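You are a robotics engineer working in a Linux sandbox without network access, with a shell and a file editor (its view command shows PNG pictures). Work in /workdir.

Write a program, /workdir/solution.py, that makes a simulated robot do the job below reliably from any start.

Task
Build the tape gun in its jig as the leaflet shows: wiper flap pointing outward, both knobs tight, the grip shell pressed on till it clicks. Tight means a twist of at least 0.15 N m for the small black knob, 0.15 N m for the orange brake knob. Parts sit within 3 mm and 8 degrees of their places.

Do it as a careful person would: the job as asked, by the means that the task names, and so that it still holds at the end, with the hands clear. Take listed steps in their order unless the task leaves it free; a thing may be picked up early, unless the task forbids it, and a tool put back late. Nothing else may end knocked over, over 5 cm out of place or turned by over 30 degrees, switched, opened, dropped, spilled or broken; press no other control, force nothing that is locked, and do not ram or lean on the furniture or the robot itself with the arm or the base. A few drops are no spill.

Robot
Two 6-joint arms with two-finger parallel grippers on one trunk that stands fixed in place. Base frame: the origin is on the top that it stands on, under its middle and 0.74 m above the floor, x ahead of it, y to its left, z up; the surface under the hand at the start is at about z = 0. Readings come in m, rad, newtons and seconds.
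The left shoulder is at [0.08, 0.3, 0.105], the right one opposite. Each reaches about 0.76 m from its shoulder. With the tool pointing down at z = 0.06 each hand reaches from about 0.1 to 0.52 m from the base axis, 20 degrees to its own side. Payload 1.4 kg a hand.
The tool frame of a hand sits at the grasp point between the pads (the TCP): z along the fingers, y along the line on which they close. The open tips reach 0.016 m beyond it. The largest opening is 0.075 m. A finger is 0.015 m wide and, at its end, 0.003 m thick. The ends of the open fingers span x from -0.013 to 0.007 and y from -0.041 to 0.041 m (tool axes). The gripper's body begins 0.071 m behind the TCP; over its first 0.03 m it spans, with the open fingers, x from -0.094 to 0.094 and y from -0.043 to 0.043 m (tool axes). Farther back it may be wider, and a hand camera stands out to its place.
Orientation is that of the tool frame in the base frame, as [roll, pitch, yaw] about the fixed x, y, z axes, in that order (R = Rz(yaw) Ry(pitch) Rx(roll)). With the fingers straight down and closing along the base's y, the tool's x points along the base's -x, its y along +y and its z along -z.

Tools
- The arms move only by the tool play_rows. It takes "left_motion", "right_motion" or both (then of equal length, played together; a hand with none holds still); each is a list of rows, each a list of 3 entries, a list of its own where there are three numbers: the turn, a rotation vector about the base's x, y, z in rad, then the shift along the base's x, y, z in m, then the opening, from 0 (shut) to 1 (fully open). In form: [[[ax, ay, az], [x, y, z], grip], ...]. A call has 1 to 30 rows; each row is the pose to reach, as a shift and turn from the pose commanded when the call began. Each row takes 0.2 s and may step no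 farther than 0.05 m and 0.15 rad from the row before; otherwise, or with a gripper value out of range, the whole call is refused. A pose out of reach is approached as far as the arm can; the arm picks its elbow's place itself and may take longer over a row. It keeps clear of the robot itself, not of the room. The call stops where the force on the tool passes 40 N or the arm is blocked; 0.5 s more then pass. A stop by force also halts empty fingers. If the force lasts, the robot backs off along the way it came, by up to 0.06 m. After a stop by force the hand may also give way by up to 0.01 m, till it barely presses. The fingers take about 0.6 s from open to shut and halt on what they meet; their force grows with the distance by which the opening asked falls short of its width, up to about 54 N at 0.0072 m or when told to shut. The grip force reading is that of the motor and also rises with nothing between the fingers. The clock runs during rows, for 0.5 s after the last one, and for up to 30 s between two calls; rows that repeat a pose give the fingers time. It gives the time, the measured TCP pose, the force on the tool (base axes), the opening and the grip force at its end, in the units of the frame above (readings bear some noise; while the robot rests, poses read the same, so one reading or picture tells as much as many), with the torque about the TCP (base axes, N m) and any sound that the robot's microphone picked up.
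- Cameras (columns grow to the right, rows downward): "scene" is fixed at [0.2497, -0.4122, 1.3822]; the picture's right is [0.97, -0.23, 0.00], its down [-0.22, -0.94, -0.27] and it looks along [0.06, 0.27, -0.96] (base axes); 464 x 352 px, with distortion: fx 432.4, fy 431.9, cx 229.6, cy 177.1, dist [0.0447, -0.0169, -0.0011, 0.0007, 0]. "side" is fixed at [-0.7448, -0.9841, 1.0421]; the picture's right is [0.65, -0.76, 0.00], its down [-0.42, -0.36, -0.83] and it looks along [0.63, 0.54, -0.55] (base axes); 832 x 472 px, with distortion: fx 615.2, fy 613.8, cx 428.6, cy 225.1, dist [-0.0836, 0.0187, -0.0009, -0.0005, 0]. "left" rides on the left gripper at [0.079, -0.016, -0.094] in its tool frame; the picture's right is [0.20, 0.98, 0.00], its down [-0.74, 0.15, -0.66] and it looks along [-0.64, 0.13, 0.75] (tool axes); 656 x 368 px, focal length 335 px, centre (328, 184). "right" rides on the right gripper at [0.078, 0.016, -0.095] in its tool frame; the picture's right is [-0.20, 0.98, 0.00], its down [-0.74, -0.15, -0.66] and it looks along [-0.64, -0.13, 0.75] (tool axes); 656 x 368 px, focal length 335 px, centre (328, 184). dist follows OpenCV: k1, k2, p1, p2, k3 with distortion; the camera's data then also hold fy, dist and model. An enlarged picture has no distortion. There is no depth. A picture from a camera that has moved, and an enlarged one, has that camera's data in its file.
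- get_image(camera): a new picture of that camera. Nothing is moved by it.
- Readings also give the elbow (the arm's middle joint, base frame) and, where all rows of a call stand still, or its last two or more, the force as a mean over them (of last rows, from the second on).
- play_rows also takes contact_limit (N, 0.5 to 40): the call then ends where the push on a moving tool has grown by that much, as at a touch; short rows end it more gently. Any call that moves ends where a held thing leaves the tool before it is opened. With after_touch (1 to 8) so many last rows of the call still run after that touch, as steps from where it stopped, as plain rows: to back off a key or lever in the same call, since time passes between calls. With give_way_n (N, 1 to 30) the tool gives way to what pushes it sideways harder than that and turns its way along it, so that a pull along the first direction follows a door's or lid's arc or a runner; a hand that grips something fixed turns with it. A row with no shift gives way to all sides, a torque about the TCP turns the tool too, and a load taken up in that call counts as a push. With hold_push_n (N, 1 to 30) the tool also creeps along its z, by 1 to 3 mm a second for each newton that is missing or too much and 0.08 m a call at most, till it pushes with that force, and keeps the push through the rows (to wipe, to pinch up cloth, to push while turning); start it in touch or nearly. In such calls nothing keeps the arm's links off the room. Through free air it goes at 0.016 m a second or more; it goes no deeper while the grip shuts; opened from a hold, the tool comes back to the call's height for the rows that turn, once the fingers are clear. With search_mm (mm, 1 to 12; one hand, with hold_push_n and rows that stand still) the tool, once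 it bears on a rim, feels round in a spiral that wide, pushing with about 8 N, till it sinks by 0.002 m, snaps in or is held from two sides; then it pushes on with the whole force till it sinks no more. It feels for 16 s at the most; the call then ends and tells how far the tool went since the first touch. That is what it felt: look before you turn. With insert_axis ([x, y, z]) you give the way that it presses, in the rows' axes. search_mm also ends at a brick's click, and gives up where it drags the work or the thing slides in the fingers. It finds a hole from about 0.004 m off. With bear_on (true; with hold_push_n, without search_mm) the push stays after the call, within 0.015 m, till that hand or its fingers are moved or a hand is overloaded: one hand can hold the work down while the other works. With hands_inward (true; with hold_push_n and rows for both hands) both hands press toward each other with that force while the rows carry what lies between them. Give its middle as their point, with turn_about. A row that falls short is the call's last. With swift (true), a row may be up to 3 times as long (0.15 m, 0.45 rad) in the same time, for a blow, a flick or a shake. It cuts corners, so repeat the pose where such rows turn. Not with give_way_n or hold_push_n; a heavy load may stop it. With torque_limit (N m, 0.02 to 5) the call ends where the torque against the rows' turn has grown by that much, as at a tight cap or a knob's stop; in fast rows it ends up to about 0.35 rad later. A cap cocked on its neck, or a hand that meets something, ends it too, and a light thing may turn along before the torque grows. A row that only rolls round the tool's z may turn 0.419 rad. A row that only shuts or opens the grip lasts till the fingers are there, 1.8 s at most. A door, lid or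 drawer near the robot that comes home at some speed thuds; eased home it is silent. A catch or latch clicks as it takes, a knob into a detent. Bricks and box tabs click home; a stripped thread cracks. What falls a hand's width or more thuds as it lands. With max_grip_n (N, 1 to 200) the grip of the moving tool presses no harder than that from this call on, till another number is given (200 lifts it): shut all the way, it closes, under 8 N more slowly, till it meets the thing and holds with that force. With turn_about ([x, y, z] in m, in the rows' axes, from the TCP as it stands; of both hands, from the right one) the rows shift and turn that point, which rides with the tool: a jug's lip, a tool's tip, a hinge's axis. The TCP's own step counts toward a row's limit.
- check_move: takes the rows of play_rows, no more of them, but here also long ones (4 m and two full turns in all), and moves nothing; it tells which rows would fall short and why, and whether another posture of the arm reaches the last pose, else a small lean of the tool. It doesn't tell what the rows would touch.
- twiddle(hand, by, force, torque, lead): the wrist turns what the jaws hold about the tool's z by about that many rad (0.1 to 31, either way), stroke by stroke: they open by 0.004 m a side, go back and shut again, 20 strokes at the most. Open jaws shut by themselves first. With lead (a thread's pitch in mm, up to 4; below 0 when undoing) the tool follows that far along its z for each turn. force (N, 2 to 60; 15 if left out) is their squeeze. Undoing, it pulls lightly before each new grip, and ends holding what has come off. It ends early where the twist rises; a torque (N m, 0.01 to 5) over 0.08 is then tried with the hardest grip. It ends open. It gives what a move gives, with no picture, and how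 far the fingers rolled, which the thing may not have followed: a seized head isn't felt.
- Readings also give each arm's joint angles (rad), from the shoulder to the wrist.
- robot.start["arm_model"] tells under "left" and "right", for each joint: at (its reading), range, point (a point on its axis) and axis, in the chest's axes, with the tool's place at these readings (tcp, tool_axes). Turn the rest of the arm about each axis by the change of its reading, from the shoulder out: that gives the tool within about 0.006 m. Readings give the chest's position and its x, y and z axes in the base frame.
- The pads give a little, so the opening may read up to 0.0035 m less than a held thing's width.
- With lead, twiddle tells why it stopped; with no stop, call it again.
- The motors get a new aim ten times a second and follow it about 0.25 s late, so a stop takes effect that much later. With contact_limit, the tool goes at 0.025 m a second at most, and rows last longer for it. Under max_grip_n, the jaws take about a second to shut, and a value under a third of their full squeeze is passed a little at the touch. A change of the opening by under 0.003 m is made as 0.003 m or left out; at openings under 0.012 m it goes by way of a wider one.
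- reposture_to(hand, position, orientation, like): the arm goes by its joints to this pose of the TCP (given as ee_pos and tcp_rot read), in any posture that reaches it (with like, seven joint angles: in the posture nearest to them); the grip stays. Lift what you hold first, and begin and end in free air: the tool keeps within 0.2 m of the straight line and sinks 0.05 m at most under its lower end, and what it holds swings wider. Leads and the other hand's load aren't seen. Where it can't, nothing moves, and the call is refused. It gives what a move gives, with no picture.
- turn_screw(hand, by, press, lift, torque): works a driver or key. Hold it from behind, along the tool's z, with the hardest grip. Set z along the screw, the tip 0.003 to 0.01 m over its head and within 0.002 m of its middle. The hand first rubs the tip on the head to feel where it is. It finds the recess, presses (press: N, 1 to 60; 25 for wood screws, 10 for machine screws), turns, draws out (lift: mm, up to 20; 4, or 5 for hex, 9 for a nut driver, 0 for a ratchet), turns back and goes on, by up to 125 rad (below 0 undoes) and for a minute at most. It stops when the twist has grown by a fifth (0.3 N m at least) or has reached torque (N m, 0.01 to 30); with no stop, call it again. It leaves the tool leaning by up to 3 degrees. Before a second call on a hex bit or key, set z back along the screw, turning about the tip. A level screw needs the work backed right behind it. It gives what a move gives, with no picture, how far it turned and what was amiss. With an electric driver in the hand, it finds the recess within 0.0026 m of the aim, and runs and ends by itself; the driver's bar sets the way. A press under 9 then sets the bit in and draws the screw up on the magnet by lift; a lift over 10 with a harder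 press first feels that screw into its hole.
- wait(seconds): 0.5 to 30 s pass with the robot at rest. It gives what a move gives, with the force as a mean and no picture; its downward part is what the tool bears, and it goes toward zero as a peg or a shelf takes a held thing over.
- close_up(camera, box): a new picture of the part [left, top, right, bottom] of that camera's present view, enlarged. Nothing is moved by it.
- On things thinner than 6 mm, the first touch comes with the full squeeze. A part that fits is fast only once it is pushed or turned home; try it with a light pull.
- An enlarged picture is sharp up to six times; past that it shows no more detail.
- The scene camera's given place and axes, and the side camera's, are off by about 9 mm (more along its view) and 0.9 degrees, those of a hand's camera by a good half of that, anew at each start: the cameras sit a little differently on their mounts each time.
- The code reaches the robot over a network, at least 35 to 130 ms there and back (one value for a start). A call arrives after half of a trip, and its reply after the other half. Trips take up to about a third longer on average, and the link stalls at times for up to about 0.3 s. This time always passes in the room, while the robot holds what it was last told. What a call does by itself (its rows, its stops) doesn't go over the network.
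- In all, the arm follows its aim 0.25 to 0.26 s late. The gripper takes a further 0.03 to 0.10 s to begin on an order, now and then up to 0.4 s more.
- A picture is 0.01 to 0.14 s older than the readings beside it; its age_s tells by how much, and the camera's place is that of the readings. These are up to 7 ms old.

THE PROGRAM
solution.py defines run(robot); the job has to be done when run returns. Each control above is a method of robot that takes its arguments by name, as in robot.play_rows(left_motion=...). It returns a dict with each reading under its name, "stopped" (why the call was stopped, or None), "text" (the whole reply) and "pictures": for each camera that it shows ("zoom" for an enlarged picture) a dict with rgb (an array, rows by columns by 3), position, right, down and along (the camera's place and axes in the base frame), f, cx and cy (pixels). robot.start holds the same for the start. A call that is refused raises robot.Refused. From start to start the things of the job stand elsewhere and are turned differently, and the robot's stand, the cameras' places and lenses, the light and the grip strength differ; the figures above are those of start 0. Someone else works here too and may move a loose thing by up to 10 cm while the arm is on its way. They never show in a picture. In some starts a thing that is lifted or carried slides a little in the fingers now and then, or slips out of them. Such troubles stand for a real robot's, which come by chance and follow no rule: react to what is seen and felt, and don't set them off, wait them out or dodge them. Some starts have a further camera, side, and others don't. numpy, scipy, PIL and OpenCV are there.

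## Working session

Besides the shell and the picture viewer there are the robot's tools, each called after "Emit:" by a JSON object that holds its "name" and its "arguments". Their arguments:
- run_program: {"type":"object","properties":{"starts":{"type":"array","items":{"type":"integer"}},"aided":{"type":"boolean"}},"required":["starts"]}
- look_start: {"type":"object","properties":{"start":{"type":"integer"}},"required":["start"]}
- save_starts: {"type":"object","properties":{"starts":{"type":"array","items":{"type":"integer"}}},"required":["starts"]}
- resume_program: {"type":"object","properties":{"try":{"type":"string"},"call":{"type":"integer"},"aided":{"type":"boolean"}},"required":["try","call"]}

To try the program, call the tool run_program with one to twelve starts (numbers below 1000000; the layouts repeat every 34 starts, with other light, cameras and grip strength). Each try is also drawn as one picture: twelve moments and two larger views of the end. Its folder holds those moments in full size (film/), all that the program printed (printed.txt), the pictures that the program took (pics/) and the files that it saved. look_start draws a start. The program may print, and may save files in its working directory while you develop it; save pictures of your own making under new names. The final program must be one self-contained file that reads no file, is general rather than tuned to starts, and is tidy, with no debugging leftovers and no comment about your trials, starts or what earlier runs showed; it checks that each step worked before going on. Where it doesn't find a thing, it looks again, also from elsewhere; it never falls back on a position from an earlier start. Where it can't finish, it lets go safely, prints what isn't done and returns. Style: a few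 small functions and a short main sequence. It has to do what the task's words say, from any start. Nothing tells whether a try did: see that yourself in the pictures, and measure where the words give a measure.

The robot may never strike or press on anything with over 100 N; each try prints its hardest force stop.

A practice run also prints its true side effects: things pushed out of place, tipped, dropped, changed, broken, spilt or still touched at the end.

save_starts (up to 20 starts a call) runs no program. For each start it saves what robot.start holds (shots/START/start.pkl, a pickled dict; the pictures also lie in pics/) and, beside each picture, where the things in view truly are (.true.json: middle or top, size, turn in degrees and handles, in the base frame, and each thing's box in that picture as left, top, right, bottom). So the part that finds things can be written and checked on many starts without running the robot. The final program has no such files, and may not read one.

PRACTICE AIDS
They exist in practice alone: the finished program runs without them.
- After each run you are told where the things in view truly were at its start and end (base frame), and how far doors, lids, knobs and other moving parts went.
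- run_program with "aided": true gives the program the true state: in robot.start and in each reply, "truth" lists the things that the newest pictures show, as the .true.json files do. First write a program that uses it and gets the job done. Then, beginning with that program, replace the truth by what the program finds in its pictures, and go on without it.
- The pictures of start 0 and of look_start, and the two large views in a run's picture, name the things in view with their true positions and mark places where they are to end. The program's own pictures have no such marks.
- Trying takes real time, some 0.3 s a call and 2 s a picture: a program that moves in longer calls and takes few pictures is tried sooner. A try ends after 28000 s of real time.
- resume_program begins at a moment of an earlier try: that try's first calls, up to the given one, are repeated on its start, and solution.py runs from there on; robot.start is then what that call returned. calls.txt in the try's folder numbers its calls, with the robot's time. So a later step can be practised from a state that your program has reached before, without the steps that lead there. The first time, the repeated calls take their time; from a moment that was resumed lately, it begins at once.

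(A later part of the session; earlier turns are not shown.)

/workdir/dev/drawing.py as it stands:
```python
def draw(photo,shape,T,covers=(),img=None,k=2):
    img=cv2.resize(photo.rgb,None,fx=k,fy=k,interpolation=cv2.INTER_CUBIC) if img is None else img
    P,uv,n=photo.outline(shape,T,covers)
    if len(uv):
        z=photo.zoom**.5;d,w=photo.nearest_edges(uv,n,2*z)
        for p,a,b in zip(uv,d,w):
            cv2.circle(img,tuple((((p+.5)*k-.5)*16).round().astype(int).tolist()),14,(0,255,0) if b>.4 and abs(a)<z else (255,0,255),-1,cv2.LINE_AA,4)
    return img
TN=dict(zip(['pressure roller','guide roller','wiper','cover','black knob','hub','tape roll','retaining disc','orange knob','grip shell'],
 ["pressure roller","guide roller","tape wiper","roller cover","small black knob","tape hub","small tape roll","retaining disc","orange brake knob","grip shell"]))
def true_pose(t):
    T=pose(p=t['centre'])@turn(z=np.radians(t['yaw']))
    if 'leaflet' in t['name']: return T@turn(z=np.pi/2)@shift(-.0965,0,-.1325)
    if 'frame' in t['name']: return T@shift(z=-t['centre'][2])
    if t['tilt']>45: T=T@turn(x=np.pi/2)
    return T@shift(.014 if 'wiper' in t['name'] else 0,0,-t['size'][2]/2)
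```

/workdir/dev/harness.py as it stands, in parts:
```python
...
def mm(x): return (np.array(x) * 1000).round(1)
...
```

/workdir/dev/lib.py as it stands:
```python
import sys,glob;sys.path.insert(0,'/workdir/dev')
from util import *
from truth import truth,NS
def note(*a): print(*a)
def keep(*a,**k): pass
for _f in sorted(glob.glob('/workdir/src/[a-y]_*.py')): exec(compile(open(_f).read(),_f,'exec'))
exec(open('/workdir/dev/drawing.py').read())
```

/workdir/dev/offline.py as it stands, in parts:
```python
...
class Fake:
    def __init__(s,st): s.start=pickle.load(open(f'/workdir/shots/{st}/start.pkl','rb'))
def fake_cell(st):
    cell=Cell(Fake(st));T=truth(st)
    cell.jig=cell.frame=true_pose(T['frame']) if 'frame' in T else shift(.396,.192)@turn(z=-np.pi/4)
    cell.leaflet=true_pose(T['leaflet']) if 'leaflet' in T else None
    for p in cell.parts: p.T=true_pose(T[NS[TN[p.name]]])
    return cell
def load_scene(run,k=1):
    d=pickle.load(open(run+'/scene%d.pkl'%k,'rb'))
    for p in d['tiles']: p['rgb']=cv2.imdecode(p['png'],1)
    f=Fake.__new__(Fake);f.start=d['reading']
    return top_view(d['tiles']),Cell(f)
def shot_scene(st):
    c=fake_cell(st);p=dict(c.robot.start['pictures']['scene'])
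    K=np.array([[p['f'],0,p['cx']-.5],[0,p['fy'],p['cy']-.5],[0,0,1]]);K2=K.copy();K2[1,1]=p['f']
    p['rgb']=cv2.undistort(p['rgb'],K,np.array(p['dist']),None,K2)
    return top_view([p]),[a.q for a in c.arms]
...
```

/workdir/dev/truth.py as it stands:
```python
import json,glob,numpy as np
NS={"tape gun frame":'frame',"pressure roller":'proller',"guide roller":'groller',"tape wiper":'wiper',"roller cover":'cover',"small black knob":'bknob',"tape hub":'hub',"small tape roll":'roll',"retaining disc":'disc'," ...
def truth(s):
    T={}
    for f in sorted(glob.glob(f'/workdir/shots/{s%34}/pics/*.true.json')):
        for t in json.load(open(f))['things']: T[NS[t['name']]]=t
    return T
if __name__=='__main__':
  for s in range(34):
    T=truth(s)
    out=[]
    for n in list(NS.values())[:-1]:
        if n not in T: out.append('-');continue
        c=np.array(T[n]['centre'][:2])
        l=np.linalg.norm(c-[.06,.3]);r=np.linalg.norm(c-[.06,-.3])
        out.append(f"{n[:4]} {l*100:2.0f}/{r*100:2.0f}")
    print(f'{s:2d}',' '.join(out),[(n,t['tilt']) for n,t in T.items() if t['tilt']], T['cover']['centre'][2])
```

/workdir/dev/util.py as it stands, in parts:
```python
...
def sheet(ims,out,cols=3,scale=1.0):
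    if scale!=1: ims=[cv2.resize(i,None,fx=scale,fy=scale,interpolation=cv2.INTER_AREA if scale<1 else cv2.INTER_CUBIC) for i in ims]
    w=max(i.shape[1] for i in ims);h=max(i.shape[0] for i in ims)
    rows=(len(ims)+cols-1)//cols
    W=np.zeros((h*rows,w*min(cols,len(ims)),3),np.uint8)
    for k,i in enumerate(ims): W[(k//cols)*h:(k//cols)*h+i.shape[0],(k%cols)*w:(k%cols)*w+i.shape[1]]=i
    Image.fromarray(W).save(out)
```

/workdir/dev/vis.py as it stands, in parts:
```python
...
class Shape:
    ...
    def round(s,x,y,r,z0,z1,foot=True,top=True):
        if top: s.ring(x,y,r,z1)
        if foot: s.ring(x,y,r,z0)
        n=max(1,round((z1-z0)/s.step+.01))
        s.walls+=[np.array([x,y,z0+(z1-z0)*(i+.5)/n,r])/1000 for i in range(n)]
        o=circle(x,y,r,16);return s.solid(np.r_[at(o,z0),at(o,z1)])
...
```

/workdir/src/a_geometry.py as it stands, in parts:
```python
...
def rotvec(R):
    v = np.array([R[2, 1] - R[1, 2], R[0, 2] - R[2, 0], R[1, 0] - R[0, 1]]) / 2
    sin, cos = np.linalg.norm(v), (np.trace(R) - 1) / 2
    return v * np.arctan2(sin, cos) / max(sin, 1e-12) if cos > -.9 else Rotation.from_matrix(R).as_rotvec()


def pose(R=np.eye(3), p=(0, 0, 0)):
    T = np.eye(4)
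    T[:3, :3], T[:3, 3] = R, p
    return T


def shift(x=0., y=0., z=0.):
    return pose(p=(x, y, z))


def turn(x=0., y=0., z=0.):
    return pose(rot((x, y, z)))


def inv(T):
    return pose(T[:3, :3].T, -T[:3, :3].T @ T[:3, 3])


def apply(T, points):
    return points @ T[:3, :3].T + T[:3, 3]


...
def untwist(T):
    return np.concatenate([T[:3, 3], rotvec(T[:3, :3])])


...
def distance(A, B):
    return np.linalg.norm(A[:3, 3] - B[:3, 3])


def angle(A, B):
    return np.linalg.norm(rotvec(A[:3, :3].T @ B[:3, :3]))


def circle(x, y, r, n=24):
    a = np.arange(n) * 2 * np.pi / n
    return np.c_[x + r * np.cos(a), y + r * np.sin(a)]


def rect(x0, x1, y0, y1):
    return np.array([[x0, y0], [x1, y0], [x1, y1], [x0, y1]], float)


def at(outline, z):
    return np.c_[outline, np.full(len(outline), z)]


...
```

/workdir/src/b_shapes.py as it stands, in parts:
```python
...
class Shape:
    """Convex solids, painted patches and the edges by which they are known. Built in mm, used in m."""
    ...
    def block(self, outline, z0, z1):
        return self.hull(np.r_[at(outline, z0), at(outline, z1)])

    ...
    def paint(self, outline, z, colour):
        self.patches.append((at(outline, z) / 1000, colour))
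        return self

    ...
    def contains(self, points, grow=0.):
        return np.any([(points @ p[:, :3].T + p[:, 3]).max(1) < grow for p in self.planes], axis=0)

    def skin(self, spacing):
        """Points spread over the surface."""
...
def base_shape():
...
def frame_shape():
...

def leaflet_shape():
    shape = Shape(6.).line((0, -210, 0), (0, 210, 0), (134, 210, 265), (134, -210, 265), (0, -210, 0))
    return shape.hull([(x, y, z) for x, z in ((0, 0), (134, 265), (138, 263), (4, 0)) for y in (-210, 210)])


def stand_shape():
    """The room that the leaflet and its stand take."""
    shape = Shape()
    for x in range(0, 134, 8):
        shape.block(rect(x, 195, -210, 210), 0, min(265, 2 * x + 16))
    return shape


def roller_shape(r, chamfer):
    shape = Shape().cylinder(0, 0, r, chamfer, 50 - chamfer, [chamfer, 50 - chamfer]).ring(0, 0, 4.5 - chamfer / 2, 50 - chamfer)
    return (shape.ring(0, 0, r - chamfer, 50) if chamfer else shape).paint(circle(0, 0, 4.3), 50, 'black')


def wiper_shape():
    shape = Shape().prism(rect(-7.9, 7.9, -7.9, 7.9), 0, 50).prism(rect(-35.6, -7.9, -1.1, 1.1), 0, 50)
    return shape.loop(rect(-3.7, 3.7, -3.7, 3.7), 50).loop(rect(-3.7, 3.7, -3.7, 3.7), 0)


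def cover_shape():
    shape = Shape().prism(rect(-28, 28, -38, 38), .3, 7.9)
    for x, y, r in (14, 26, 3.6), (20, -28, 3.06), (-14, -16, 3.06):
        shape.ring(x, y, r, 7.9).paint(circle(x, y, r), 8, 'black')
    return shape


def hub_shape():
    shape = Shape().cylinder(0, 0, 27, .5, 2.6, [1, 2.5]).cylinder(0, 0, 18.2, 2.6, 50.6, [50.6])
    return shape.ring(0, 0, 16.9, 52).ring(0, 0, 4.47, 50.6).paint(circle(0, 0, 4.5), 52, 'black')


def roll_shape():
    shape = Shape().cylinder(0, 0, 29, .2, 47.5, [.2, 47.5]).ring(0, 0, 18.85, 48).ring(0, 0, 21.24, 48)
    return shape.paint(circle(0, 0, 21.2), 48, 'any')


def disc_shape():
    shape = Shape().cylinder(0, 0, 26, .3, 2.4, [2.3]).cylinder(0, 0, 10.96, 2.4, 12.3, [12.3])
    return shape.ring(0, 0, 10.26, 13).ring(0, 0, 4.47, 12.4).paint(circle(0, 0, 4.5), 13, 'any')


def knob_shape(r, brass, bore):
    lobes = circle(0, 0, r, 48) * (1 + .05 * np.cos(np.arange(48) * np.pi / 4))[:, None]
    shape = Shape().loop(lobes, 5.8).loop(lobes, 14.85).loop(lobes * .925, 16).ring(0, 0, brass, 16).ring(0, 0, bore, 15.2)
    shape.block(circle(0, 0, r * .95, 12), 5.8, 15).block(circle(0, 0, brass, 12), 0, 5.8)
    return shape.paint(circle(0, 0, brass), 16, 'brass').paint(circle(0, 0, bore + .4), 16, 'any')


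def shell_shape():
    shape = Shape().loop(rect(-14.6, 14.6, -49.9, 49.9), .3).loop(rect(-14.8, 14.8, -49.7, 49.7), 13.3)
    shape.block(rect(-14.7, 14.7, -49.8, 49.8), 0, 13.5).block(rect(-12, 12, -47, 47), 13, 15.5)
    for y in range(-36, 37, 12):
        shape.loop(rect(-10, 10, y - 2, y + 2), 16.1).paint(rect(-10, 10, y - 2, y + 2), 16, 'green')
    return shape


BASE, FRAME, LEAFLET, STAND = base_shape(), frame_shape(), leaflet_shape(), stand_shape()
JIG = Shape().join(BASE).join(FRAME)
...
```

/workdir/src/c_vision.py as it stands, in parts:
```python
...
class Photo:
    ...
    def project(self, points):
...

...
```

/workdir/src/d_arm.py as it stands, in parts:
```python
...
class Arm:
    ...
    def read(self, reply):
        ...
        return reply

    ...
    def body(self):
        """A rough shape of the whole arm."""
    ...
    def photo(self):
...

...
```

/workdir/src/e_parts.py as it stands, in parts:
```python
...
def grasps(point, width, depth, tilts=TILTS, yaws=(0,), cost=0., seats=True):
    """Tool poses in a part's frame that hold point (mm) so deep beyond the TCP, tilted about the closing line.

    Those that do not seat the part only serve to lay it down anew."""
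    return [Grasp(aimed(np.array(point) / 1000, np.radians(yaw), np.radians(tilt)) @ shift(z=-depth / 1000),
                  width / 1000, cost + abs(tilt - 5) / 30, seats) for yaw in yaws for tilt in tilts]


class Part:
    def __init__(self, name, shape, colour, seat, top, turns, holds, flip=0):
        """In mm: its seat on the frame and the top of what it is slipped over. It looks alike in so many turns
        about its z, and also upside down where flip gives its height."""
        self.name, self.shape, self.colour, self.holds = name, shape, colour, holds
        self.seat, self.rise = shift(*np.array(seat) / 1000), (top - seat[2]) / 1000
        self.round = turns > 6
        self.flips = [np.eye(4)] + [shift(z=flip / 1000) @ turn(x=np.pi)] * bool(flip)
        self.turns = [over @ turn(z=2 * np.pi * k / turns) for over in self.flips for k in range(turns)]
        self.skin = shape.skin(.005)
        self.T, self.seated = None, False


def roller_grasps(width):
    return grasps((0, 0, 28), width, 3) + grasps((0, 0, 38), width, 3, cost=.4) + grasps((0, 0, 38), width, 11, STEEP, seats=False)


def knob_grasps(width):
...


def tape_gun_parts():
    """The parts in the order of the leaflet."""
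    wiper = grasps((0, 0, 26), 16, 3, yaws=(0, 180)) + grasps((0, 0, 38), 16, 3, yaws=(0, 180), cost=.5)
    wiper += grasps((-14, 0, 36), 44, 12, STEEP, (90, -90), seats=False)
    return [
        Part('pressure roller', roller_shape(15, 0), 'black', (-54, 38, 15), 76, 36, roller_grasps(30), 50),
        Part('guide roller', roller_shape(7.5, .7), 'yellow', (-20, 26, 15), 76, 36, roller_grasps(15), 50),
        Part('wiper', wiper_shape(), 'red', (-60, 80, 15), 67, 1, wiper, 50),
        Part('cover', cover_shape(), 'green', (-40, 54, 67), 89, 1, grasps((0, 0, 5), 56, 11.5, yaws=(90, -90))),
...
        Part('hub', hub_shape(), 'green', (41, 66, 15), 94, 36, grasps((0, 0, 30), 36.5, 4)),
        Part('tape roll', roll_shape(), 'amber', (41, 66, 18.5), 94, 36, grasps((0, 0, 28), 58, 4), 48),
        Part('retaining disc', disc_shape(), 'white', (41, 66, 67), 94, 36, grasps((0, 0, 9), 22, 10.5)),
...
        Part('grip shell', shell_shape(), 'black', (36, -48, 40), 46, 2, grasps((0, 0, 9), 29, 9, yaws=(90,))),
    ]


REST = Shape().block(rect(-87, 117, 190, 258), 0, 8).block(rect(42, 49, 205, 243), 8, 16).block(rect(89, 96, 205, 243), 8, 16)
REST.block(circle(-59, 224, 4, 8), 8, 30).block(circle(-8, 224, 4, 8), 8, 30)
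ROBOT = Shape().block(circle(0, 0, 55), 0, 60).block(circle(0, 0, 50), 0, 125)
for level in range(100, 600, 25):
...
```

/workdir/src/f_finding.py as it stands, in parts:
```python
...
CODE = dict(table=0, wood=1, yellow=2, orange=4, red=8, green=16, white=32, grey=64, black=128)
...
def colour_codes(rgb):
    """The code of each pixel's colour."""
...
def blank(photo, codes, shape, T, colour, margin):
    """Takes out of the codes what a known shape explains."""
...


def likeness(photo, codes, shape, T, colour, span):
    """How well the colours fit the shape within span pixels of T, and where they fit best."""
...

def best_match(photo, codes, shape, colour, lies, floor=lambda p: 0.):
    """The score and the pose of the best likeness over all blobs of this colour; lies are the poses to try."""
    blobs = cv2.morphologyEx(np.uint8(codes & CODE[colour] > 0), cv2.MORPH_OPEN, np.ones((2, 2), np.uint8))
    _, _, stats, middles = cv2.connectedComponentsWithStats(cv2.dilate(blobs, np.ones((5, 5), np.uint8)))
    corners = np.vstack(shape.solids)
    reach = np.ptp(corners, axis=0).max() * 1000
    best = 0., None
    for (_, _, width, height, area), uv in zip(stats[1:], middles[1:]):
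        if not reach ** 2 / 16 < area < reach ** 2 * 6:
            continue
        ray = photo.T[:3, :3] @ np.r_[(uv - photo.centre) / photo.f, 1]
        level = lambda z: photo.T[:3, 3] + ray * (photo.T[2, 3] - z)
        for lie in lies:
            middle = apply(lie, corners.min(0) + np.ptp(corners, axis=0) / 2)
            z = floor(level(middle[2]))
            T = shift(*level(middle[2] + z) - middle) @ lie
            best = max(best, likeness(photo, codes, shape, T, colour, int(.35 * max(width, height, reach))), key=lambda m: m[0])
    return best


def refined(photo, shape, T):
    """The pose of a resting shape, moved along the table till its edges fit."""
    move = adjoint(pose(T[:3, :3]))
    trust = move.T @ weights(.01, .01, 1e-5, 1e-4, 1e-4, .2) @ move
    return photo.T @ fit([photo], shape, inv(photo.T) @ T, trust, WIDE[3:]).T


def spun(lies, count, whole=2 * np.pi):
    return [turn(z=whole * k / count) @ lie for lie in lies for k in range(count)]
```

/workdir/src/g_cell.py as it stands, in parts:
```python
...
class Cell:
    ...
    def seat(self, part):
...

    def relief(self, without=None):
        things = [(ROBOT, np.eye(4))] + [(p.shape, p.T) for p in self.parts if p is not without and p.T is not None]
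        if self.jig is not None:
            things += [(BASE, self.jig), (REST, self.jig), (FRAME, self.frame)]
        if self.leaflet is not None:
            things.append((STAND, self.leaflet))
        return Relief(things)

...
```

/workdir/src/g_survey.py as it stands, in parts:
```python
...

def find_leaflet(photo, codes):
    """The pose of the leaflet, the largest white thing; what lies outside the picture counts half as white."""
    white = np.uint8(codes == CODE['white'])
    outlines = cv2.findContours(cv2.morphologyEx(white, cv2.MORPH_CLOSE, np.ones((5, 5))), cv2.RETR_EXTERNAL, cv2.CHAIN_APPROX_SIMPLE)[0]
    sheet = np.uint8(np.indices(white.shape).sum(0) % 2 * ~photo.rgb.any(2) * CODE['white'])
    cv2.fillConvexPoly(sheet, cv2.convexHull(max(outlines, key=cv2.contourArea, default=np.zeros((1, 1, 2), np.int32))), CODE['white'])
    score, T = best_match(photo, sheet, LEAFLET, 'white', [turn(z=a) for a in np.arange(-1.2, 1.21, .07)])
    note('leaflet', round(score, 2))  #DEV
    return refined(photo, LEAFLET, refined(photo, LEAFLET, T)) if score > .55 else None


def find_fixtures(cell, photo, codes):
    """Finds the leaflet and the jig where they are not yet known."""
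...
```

View /workdir/view/a.png

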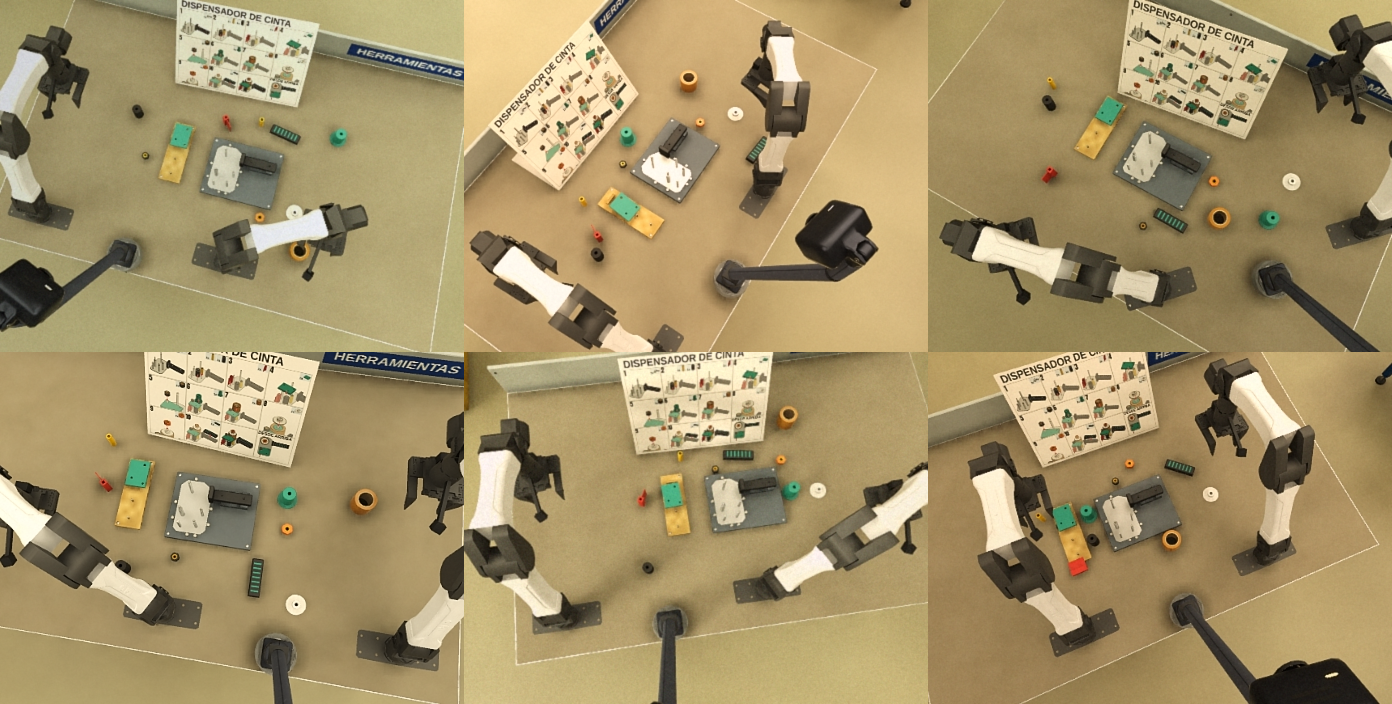

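```bash
cd /workdir && sed -i "s#shots/{st}/start.pkl#shots/{st if st<40 else st%34}/start.pkl#" dev/offline.py && cat >> dev/offline.py <<'E'
lut=np.zeros((256,3),np.uint8)
for k,v in {0:(120,100,70),1:(200,170,100),2:(255,255,0),4:(255,128,0),8:(255,0,0),16:(0,200,100),32:(255,255,255),64:(128,128,140),128:(0,0,0)}.items(): lut[k]=v
E
cat > dev/t.py <<'E'
exec(open('/workdir/dev/offline.py').read())
import time
ims=[]
for st in (35,47,52,62):
    ph,cell=load_scene(f'runs/025_start{st}');t=time.time();codes=colour_codes(ph.rgb)
    for a in cell.arms: blank(ph,codes,a.body(),np.eye(4),'neutral',12)
    blank(ph,codes,ROBOT,np.eye(4),'neutral',20)
    find_fixtures(cell,ph,codes)
    tr=fake_cell(st)
    f=lambda A,B: None if A is None or B is None else (untwist(inv(A)@B)[[0,1,5]]*1000).round()
    print(st,f(tr.jig,cell.jig),f(None if tr.leaflet is None else inv(tr.jig)@tr.leaflet,None if cell.jig is None or cell.leaflet is None else inv(cell.jig)@cell.leaflet))
    img=lut[codes].copy()
    if cell.leaflet is not None: draw(ph,LEAFLET,inv(ph.T)@cell.leaflet,img=img,k=1)
    ims.append(img)
sheet(ims,'view/a.png',2,.45)
for st in range(34):
    tr=fake_cell(st)
    if tr.leaflet is not None: print(st,*(untwist(inv(tr.jig)@tr.leaflet)[[0,1,5]]*1000).round().astype(int),end='; ')
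E
python3 dev/t.py
```

```text
leaflet 0.53
jig 0.94
35 [-1. 10. -8.] None
leaflet 0.69
jig 0.85
47 [ 10. -10.  -7.] [-6. -4. 31.]
leaflet 0.52
jig 0.95
52 [-14.  10.   8.] None
leaflet 0.44
jig 0.92
62 [-10.   4. -13.] None
0 251 -15 -105; 1 213 120 -105; 4 208 85 -70; 5 264 57 0; 6 234 -62 35; 7 260 102 0; 8 256 130 -35; 9 164 121 70; 10 239 -6 -52; 11 245 135 35; 12 164 29 122; 13 264 26 -17; 14 251 24 -87; 15 232 108 105; 16 212 79 -192; 17 231 82 17; 19 249 -24 70; 20 226 -25 -35; 21 247 -20 105; 22 262 31 -17; 23 260 115 0; 24 209 127 0; 25 238 146 35; 26 219 41 52; 27 185 104 209; 28 271 14 35; 29 247 99 87; 30 236 68 122; 31 222 90 0; 32 241 -68 122; 
```

View /workdir/view/a.png

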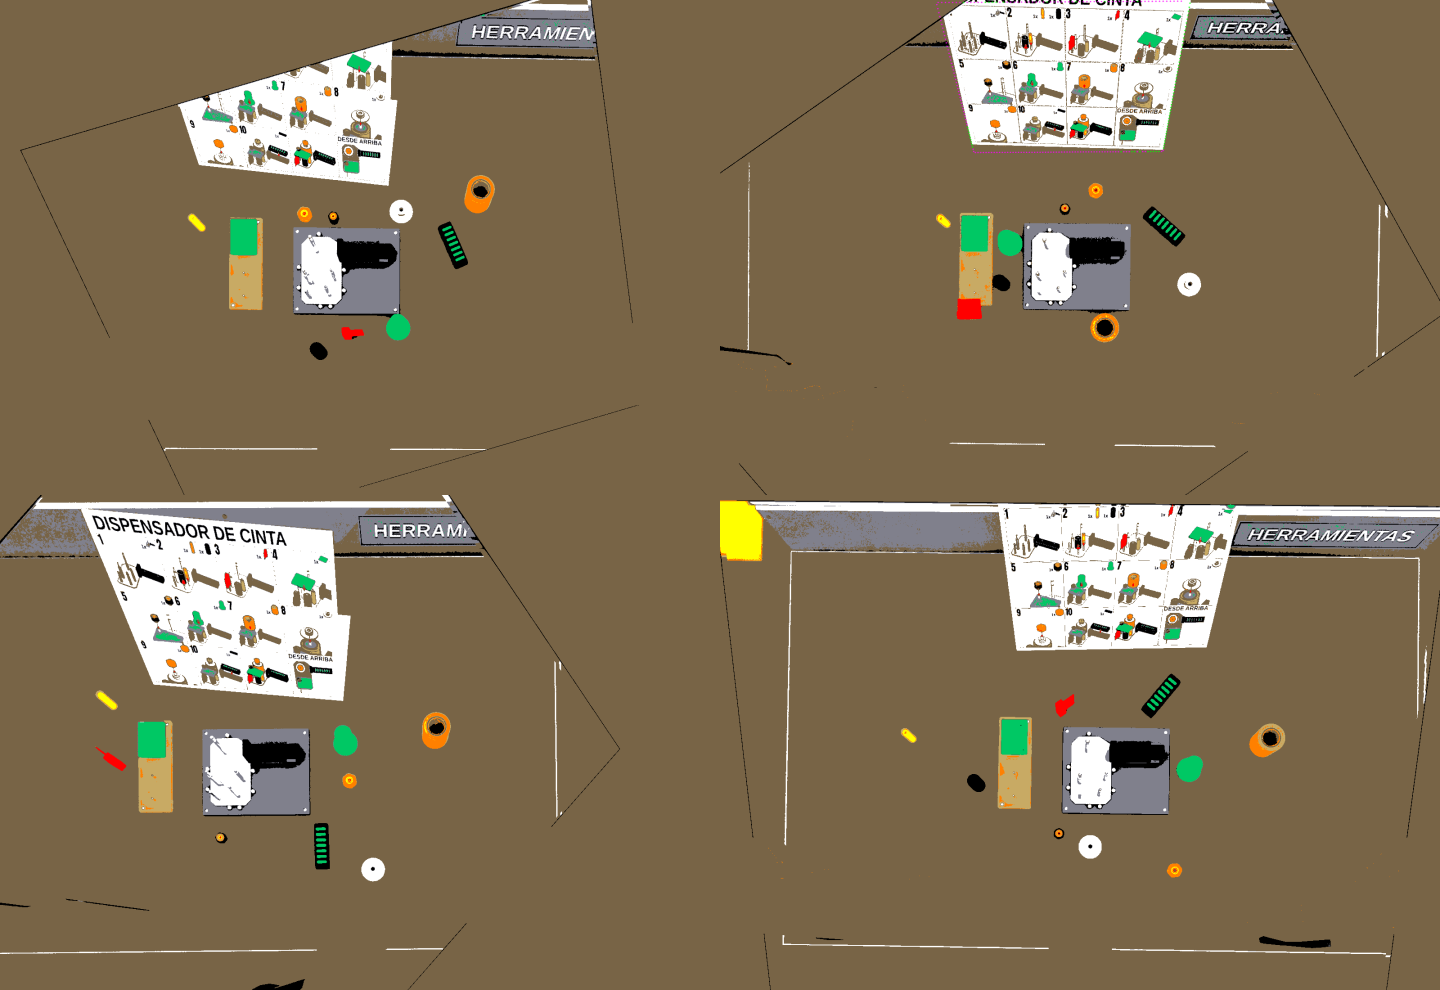

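```bash
cd /workdir && cat > dev/t2.py <<'E'
exec(open('/workdir/dev/offline.py').read())
for st in range(34):
    ph,q=shot_scene(st);tr=fake_cell(st);codes=colour_codes(ph.rgb)
    xs=np.arange(.2,.7,.002);ys=np.r_[np.arange(-.7,-.3,.005),np.arange(.4,.7,.005)]
    P=np.array([[(x,y,0) for y in ys] for x in xs]);uv=ph.project(apply(inv(ph.T)@tr.jig,P))
    c=cv2.remap(codes,np.float32(uv),None,cv2.INTER_NEAREST);v=cv2.remap(np.uint8(ph.rgb.any(2)),np.float32(uv),None,cv2.INTER_NEAREST)
    fr=((c&224)>0).sum(1)/np.maximum(v.sum(1),10)
    w=xs[np.argmax(fr>.75)] if (fr>.75).any() else 0
    px=max((inv(tr.jig)@p.T)[0,3] for p in tr.parts)
    print(st,'%d/%d'%(w*1000,px*1000),'%d'%(np.degrees(rotvec(tr.jig[:3,:3])[2])),'x%d'%((w-inv(tr.jig)[0,3])*1000),end='; ')
E
python3 dev/t2.py
```

```text
0 558/164 0 x902; 1 500/165 0 x844; 2 518/195 0 x862; 3 520/171 0 x864; 4 0/214 0 x344; 5 516/208 0 x860; 6 482/193 0 x826; 7 490/146 0 x834; 8 0/169 0 x344; 9 508/184 0 x852; 10 504/173 0 x798; 11 220/184 0 x564; 12 472/138 -45 x616; 13 598/167 0 x942; 14 594/152 0 x888; 15 580/142 0 x924; 16 512/35 0 x856; 17 498/178 0 x842; 18 514/152 0 x858; 19 202/181 0 x546; 20 476/208 0 x820; 21 524/173 0 x868; 22 546/204 0 x890; 23 504/204 0 x848; 24 502/201 0 x846; 25 514/197 0 x808; 26 242/153 0 x586; 27 510/224 0 x854; 28 544/169 0 x888; 29 492/283 0 x836; 30 546/132 0 x890; 31 536/168 0 x880; 32 258/163 0 x502; 33 520/253 0 x864; 
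```

```bash
cd /workdir && python3 - <<'E'
import sys;sys.path.insert(0,'dev');from edit import *
cut('src/b_shapes.py','def leaflet_shape','def roller_shape','''def stand_shape():
    """The room that the leaflet and its stand take, from the middle of the leaflet's lower edge."""
    shape = Shape()
    for x in range(0, 134, 8):
        shape.block(rect(x, 195, -210, 210), 0, min(265, 2 * x + 16))
    return shape


''')
sub('src/b_shapes.py','BASE, FRAME, LEAFLET, STAND = base_shape(), frame_shape(), leaflet_shape(), stand_shape()','BASE, FRAME, STAND = base_shape(), frame_shape(), stand_shape()')
cut('src/e_parts.py','class Part:','def roller_grasps','''def spun(lies, count, whole=2 * np.pi):
    return [turn(z=whole * k / count) @ lie for lie in lies for k in range(count)]


class Part:
    def __init__(self, name, shape, colour, seat, top, turns, holds, flip=0, falls=()):
        """In mm: its seat on the frame and the top of what it is slipped over. It looks alike in so many turns
        about its z, and also upside down where flip gives its height. It may have fallen over by the rotations in falls."""
        self.name, self.shape, self.colour, self.holds = name, shape, colour, holds
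        self.seat, self.rise = shift(*np.array(seat) / 1000), (top - seat[2]) / 1000
        self.round = turns > 6
        self.flips = [np.eye(4)] + [shift(z=flip / 1000) @ turn(x=np.pi)] * bool(flip)
        self.turns = [over @ turn(z=2 * np.pi * k / turns) for over in self.flips for k in range(turns)]
        self.skin = shape.skin(.005)
        self.lies = spun([np.eye(4)], 1 if turns > 2 else 30 // turns, 2 * np.pi / turns)
        for fall in falls:
            fallen = turn(*np.radians(fall))
            self.lies += spun([shift(z=-apply(fallen, self.skin)[:, 2].min()) @ fallen], 24)
        self.T, self.seated = None, False

    def middle(self):
        return apply(self.T, self.skin.mean(0))


''')
cut('src/e_parts.py',"        Part('pressure roller'","    ]\n","""        Part('pressure roller', roller_shape(15, 0), 'black', (-54, 38, 15), 76, 36, roller_grasps(30), 50, side),
        Part('guide roller', roller_shape(7.5, .7), 'yellow', (-20, 26, 15), 76, 36, roller_grasps(15), 50, side),
        Part('wiper', wiper_shape(), 'red', (-60, 80, 15), 67, 1, wiper, 50, side + [(0, 90, 0)]),
        Part('cover', cover_shape(), 'green', (-40, 54, 67), 89, 1, grasps((0, 0, 5), 56, 11.5, yaws=(90, -90))),
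        Part('black knob', knob_shape(11.45, 6.73, 3.34), 'black', (-26, 80, 75), 89, 6, knob_grasps(22)),
        Part('hub', hub_shape(), 'green', (41, 66, 15), 94, 36, grasps((0, 0, 30), 36.5, 4), 0, [(100, 0, 0)]),
        Part('tape roll', roll_shape(), 'amber', (41, 66, 18.5), 94, 36, grasps((0, 0, 28), 58, 4), 48, side),
        Part('retaining disc', disc_shape(), 'white', (41, 66, 67), 94, 36, grasps((0, 0, 9), 22, 10.5)),
        Part('orange knob', knob_shape(14.31, 7.87, 4.36), 'orange', (41, 66, 80), 94, 6, knob_grasps(28)),
        Part('grip shell', shell_shape(), 'black', (36, -48, 40), 46, 2, grasps((0, 0, 9), 29, 9, yaws=(90,))),
""")
sub('src/e_parts.py','    return [\n        Part(','    side = [(90, 0, 0)]\n    return [\n        Part(')
sub('src/e_parts.py','ROBOT = Shape','WALL = Shape().block(rect(460, 520, -1000, 1000), 0, 220)\nROBOT = Shape')
sub('src/g_cell.py','(REST, self.jig), (FRAME','(REST, self.jig), (WALL, self.jig), (FRAME')
cut('src/f_finding.py','def spun',None,'')
cut('src/f_finding.py','def best_match','def refined','''def best_match(photo, codes, shape, colour, lies, floor=lambda p: 0.):
    """The score and the pose of the best likeness over all blobs of this colour; lies are the poses to try."""
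    blobs = cv2.morphologyEx(np.uint8(codes & CODE[colour] > 0), cv2.MORPH_OPEN, np.ones((2, 2), np.uint8))
    _, _, stats, middles = cv2.connectedComponentsWithStats(cv2.dilate(blobs, np.ones((5, 5), np.uint8)))
    corners = np.vstack(shape.solids)
    reach = np.ptp(corners, axis=0).max() * 1000
    best = 0., None
    for (_, _, width, height, area), uv in zip(stats[1:], middles[1:]):
        if not reach ** 2 / 16 < area < reach ** 2 * 6 + 5000:
            continue
        ray = photo.T[:3, :3] @ np.r_[(uv - photo.centre) / photo.f, 1]
        level = lambda z: photo.T[:3, 3] + ray * (photo.T[2, 3] - z)
        for lie in lies:
            middle = apply(lie, corners.min(0) + np.ptp(corners, axis=0) / 2)
            T = shift(*level(middle[2] + floor(level(middle[2]))) - middle) @ lie
            score, T = likeness(photo, codes, shape, T, colour, int(.4 * max(width, height, reach)))
            best = max(best, (score - .04 * (lie[2, 2] < .9), T), key=lambda m: m[0])
    return best


''')
cut('src/g_survey.py','def find_leaflet',None,'''def find_leaflet(photo, codes, jig):
    """The pose of the leaflet's lower edge: the side of the largest white sheet that faces the jig."""
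    outlines = lambda mask: cv2.findContours(mask, cv2.RETR_EXTERNAL, cv2.CHAIN_APPROX_NONE)[0]
    white = cv2.morphologyEx(np.uint8(codes == CODE['white']), cv2.MORPH_CLOSE, np.ones((9, 9)))
    white = cv2.drawContours(white, outlines(white), -1, 1, cv2.FILLED)
    core = cv2.morphologyEx(white, cv2.MORPH_OPEN, np.ones((61, 61)))
    sheet = max(outlines(white & cv2.dilate(core, np.ones((31, 31)))), key=cv2.contourArea, default=())
    if len(sheet) < 600:
        return None
    points = apply(photo.T, at((sheet[:, 0] - photo.centre) / 1000, photo.T[2, 3]))
    best = 0, None
    for a in np.arange(-.5, .5, .005):
        T = jig @ turn(z=a)
        x, y, _ = apply(inv(T), points).T
        edge = abs(x - np.percentile(x, 8)) < .002
        best = max(best, (edge.sum(), T @ shift(x[edge].mean(), (y[edge].min() + y[edge].max()) / 2)), key=lambda b: b[0])
    note('leaflet', best[0])  #DEV
    return best[1] if best[0] > 300 else None


def blank_robot(cell, photo, codes):
    for arm in cell.arms:
        blank(photo, codes, arm.body(), np.eye(4), 'neutral', 12)
    blank(photo, codes, ROBOT, np.eye(4), 'neutral', 15)


def find_fixtures(cell, photo, codes):
    """Finds the jig and the leaflet where they are not yet known."""
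    if cell.jig is None:
        score, T = best_match(photo, codes, JIG, 'dark', spun([np.eye(4)], 60))
        note('jig', round(score, 2))  #DEV
        if score > .6:
            cell.jig = cell.frame = refined(photo, JIG, refined(photo, JIG, T))
    if cell.jig is not None and cell.leaflet is None:
        cell.leaflet = find_leaflet(photo, codes, cell.jig)


def blank_fixtures(cell, photo, codes):
    """Leaves only what the jig, the room and the seated parts do not explain."""
    blank(photo, codes, JIG, cell.jig, 'neutral', 3)
    blank(photo, codes, REST, cell.jig, 'amber', 3)
    blank(photo, codes, Shape().block(rect(440, 900, -1000, 1000), 0, 1), cell.jig, 'any', 1)
    if cell.leaflet is not None:
        blank(photo, codes, STAND, cell.leaflet, 'any', 4)
    for part in cell.parts:
        if part.seated:
            blank(photo, codes, part.shape, part.T, 'any', 5)


def floor_under(cell, part, point):
    """The height at which a part rests near this point: on the rest, the jig's base or the table."""
    point = apply(inv(cell.jig), np.r_[point[:2], .004])[None]
    return (.015 if part.name == 'cover' else .008) if REST.contains(point)[0] else .0115 * BASE.contains(point)[0]


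def find_parts(cell, photo, codes, parts):
    """Looks for these parts, the clearest first; a part that shows where it is known to be keeps its pose."""
    search = lambda part: best_match(photo, codes, part.shape, part.colour, part.lies, lambda p: floor_under(cell, part, p))
    matches = {part: search(part) for part in parts}
    while matches:
        part = max(matches, key=lambda p: matches[p][0])
        score, T = matches.pop(part)
        if score < (.4 if part.T is None else .55):
            continue
        T = refined(photo, part.shape, T)
        middle = apply(T, part.skin.mean(0))
        if part.T is None or np.linalg.norm(part.middle() - middle) > .015:
            note('found', part.name, round(score, 2), mm(middle), round(T[2, 2], 1))  #DEV
            part.T = T
        blank(photo, codes, part.shape, T, 'any', 2)
        matches.update({p: search(p) for p, (_, place) in matches.items() if place is not None and distance(place, T) < .1})
''')
E
cat > dev/t.py <<'E'
exec(open('/workdir/dev/offline.py').read())
import time
ims=[];sc={}
def note(*a):
    if a[0]=='found': sc[a[1]]=a[2]
    else: sc[a[0]]=a[1]
for run in (sys.argv[1:] or sorted(glob.glob('runs/025*'))):
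    st=int(run.split('start')[1].strip('/'));sc={}
    ph,cell=load_scene(run);t=time.time();codes=colour_codes(ph.rgb)
    blank_robot(cell,ph,codes);find_fixtures(cell,ph,codes);blank_fixtures(cell,ph,codes);t1=time.time()
    find_parts(cell,ph,codes,cell.parts)
    tr=fake_cell(st)
    f=lambda A,B: None if A is None or B is None else (untwist(inv(A)@B)[[0,1,5]]*1000).round()
    print(st,'%.2f'%sc['jig'],sc.get('leaflet'),f(None if tr.leaflet is None else inv(tr.jig)@tr.leaflet,None if cell.leaflet is None else inv(cell.jig)@cell.leaflet),'%.0f %.0f s'%(t1-t,time.time()-t1),end=' | ')
    for p,q in zip(cell.parts,tr.parts):
        if p.T is None: print(p.name,'MISSING',end='; ');continue
        d=np.linalg.norm(apply(inv(cell.jig),p.middle())-apply(inv(tr.jig),q.middle()))*1000
        a=min(angle(inv(cell.jig)@p.T@s,inv(tr.jig)@q.T) for s in p.turns)
        print('%.2f %.0f%s'%(sc[p.name],d,' %s %.0f°'%(p.name,np.degrees(a)) if a>.14 and 'knob' not in p.name else ''),end='; ')
    print()
E
python3 dev/t.py
```

```text
Traceback (most recent call last):
  File "/workdir/dev/t.py", line 11, in <module>
    find_parts(cell,ph,codes,cell.parts)
    ~~~~~~~~~~^^^^^^^^^^^^^^^^^^^^^^^^^^
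  File "/workdir/src/g_survey.py", line 82, in find_parts
    note('found', part.name, round(score, 2), mm(middle), round(T[2, 2], 1))  #DEV
                                              ^^
NameError: name 'mm' is not defined
```

```bash
cd /workdir && sed -i 's/^def keep(\*a,\*\*k): pass/def keep(*a,**k): pass\ndef mm(x): return (np.array(x)*1000).round(1)/' dev/lib.py && python3 dev/t.py
```

```text
35 0.94 422 [ 3.  4. -0.] 4 1 s | 0.94 1; 0.59 2; 0.92 1; 0.77 2 cover 180°; 0.84 1; 0.82 1; 0.99 3; 0.95 1; 0.98 1; 0.74 3; 
36 0.96 423 None 9 1 s | 0.93 2; 0.43 1; 0.90 1; 0.77 3 cover 180°; 0.82 2; 0.83 1; 0.74 2; 0.99 1; 0.93 1; 0.88 2; 
38 0.94 423 [ 3.  0. -0.] 9 1 s | 0.95 0; guide roller MISSING; 0.89 0; 0.76 1; 0.83 1; 0.84 0; 0.80 1; 0.92 1; 0.97 1; 0.91 1; 
40 0.91 428 [ 6.  0. -5.] 6 1 s | 0.94 2; 0.47 3; 0.90 2; 0.76 5 cover 179°; 0.75 2; 0.84 2; 0.96 4; 0.98 2; 0.88 2; 0.92 5; 
47 0.85 426 [ 5. -1. -8.] 5 1 s | 0.94 0; 0.48 2; 0.94 2; 0.77 3 cover 180°; 0.84 1; 0.83 1; 0.86 1; 0.96 2; 0.96 2; 0.75 1; 
51 0.90 421 [2. 1. 8.] 4 2 s | 0.89 2; 0.52 2; 0.92 3; 0.77 2; 0.79 3; 0.80 2; 0.74 1; 0.96 1; 0.99 3; 0.87 1; 
52 0.95 423 None 9 2 s | 0.54 409; 0.65 25 guide roller 90°; 0.89 1; 0.77 2; 0.77 0; 0.83 1; 0.96 1; 0.99 1; 0.99 0; 0.79 3; 
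54 0.87 425 [ 2. -3.  5.] 9 2 s | 0.90 1; guide roller MISSING; 0.71 0; 0.78 2; 0.80 1; 0.83 5 hub 100°; 0.99 2; 0.95 2; 0.98 1; 0.86 1; 
62 0.92 424 [ 3. -1. -5.] 11 2 s | 0.94 1; 0.50 1; 0.94 0; 0.78 1; 0.84 1; 0.83 2; 0.99 2; 0.98 1; 0.92 1; 0.88 1; 
67 0.80 426 None 8 2 s | 0.97 2; 0.52 1; 0.96 2; 0.83 1; 0.72 4; 0.83 3; 0.97 4; 0.94 4; 1.00 3; 0.82 2; 
```

```bash
cd /workdir && python3 - <<'E'
import sys;sys.path.insert(0,'dev');from edit import *
sub('src/b_shapes.py',".paint(circle(0, 0, 4.3), 50, 'black')",".paint(circle(0, 0, 4.3), 50, 'any')")
sub('src/b_shapes.py',".paint(circle(x, y, r), 8, 'black')","")
sub('src/b_shapes.py',".paint(circle(0, 0, 4.5), 52, 'black')",".paint(circle(0, 0, 4.5), 52, 'any')")
sub('src/f_finding.py',".04 * (lie",".08 * (lie")
E
python3 dev/t.py | cut -d'|' -f2; python3 - <<'E'
exec(open('/workdir/dev/offline.py').read())
ims=[]
for st in 52,54:
    ph,cell=load_scene(f'runs/025_start{st}');codes=colour_codes(ph.rgb)
    blank_robot(cell,ph,codes);find_fixtures(cell,ph,codes);blank_fixtures(cell,ph,codes)
    ims+=[ph.rgb[300:1000,100:1400],lut[codes][300:1000,100:1400]];print(fake_cell(st).parts[0].T[:3,3])
sheet(ims,'view/a.png',2,.55)
E
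```

```text
 0.94 1; 0.79 2; 0.92 1; 0.90 2 cover 180°; 0.84 1; 0.98 1; 0.99 3; 0.95 1; 0.98 1; 0.74 3; 
 0.92 2; 0.59 1; 0.90 1; 0.90 3 cover 180°; 0.82 2; 0.97 1; 0.74 2; 0.99 1; 0.93 1; 0.88 2; 
 0.95 0; 0.56 1; 0.89 0; 0.90 3 cover 180°; 0.83 1; 0.99 0; 0.80 1; 0.92 1; 0.97 1; 0.91 1; 
 0.93 2; 0.65 3; 0.86 2; 0.90 5 cover 179°; 0.75 2; 0.99 2; 0.96 4; 0.98 2; 0.88 2; 0.92 5; 
 0.94 240; 0.68 2; 0.90 2; 0.91 3 cover 180°; 0.84 1; 0.99 1; 0.84 1; 0.96 2; 0.96 2; 0.75 1; 
 0.88 2; 0.71 2; 0.92 3; 0.90 2 cover 180°; 0.79 3; 0.96 2; 0.74 1; 0.96 1; 0.99 3; 0.87 1; 
 0.52 409; 0.77 2; 0.89 1; 0.90 2 cover 180°; 0.77 0; 0.97 1; 0.96 1; 0.99 1; 0.99 0; 0.79 3; 
 0.90 1; 0.56 2; 0.71 0; 0.92 1 cover 180°; 0.80 1; 0.96 2; 0.99 2; 0.95 2; 0.98 1; 0.86 1; 
 0.93 1; 0.71 1; 0.94 0; 0.91 2 cover 180°; 0.84 1; 0.98 2; 0.99 2; 0.98 1; 0.92 1; 0.88 1; 
 0.96 2; 0.73 1; 0.96 2; 0.97 3 cover 180°; 0.72 4; 0.97 3; 0.97 4; 0.94 4; 1.00 3; 0.82 2; 
jig 0.95
leaflet 423
[0.15  0.421 0.   ]
jig 0.87
leaflet 425
[0.334 0.264 0.   ]
```

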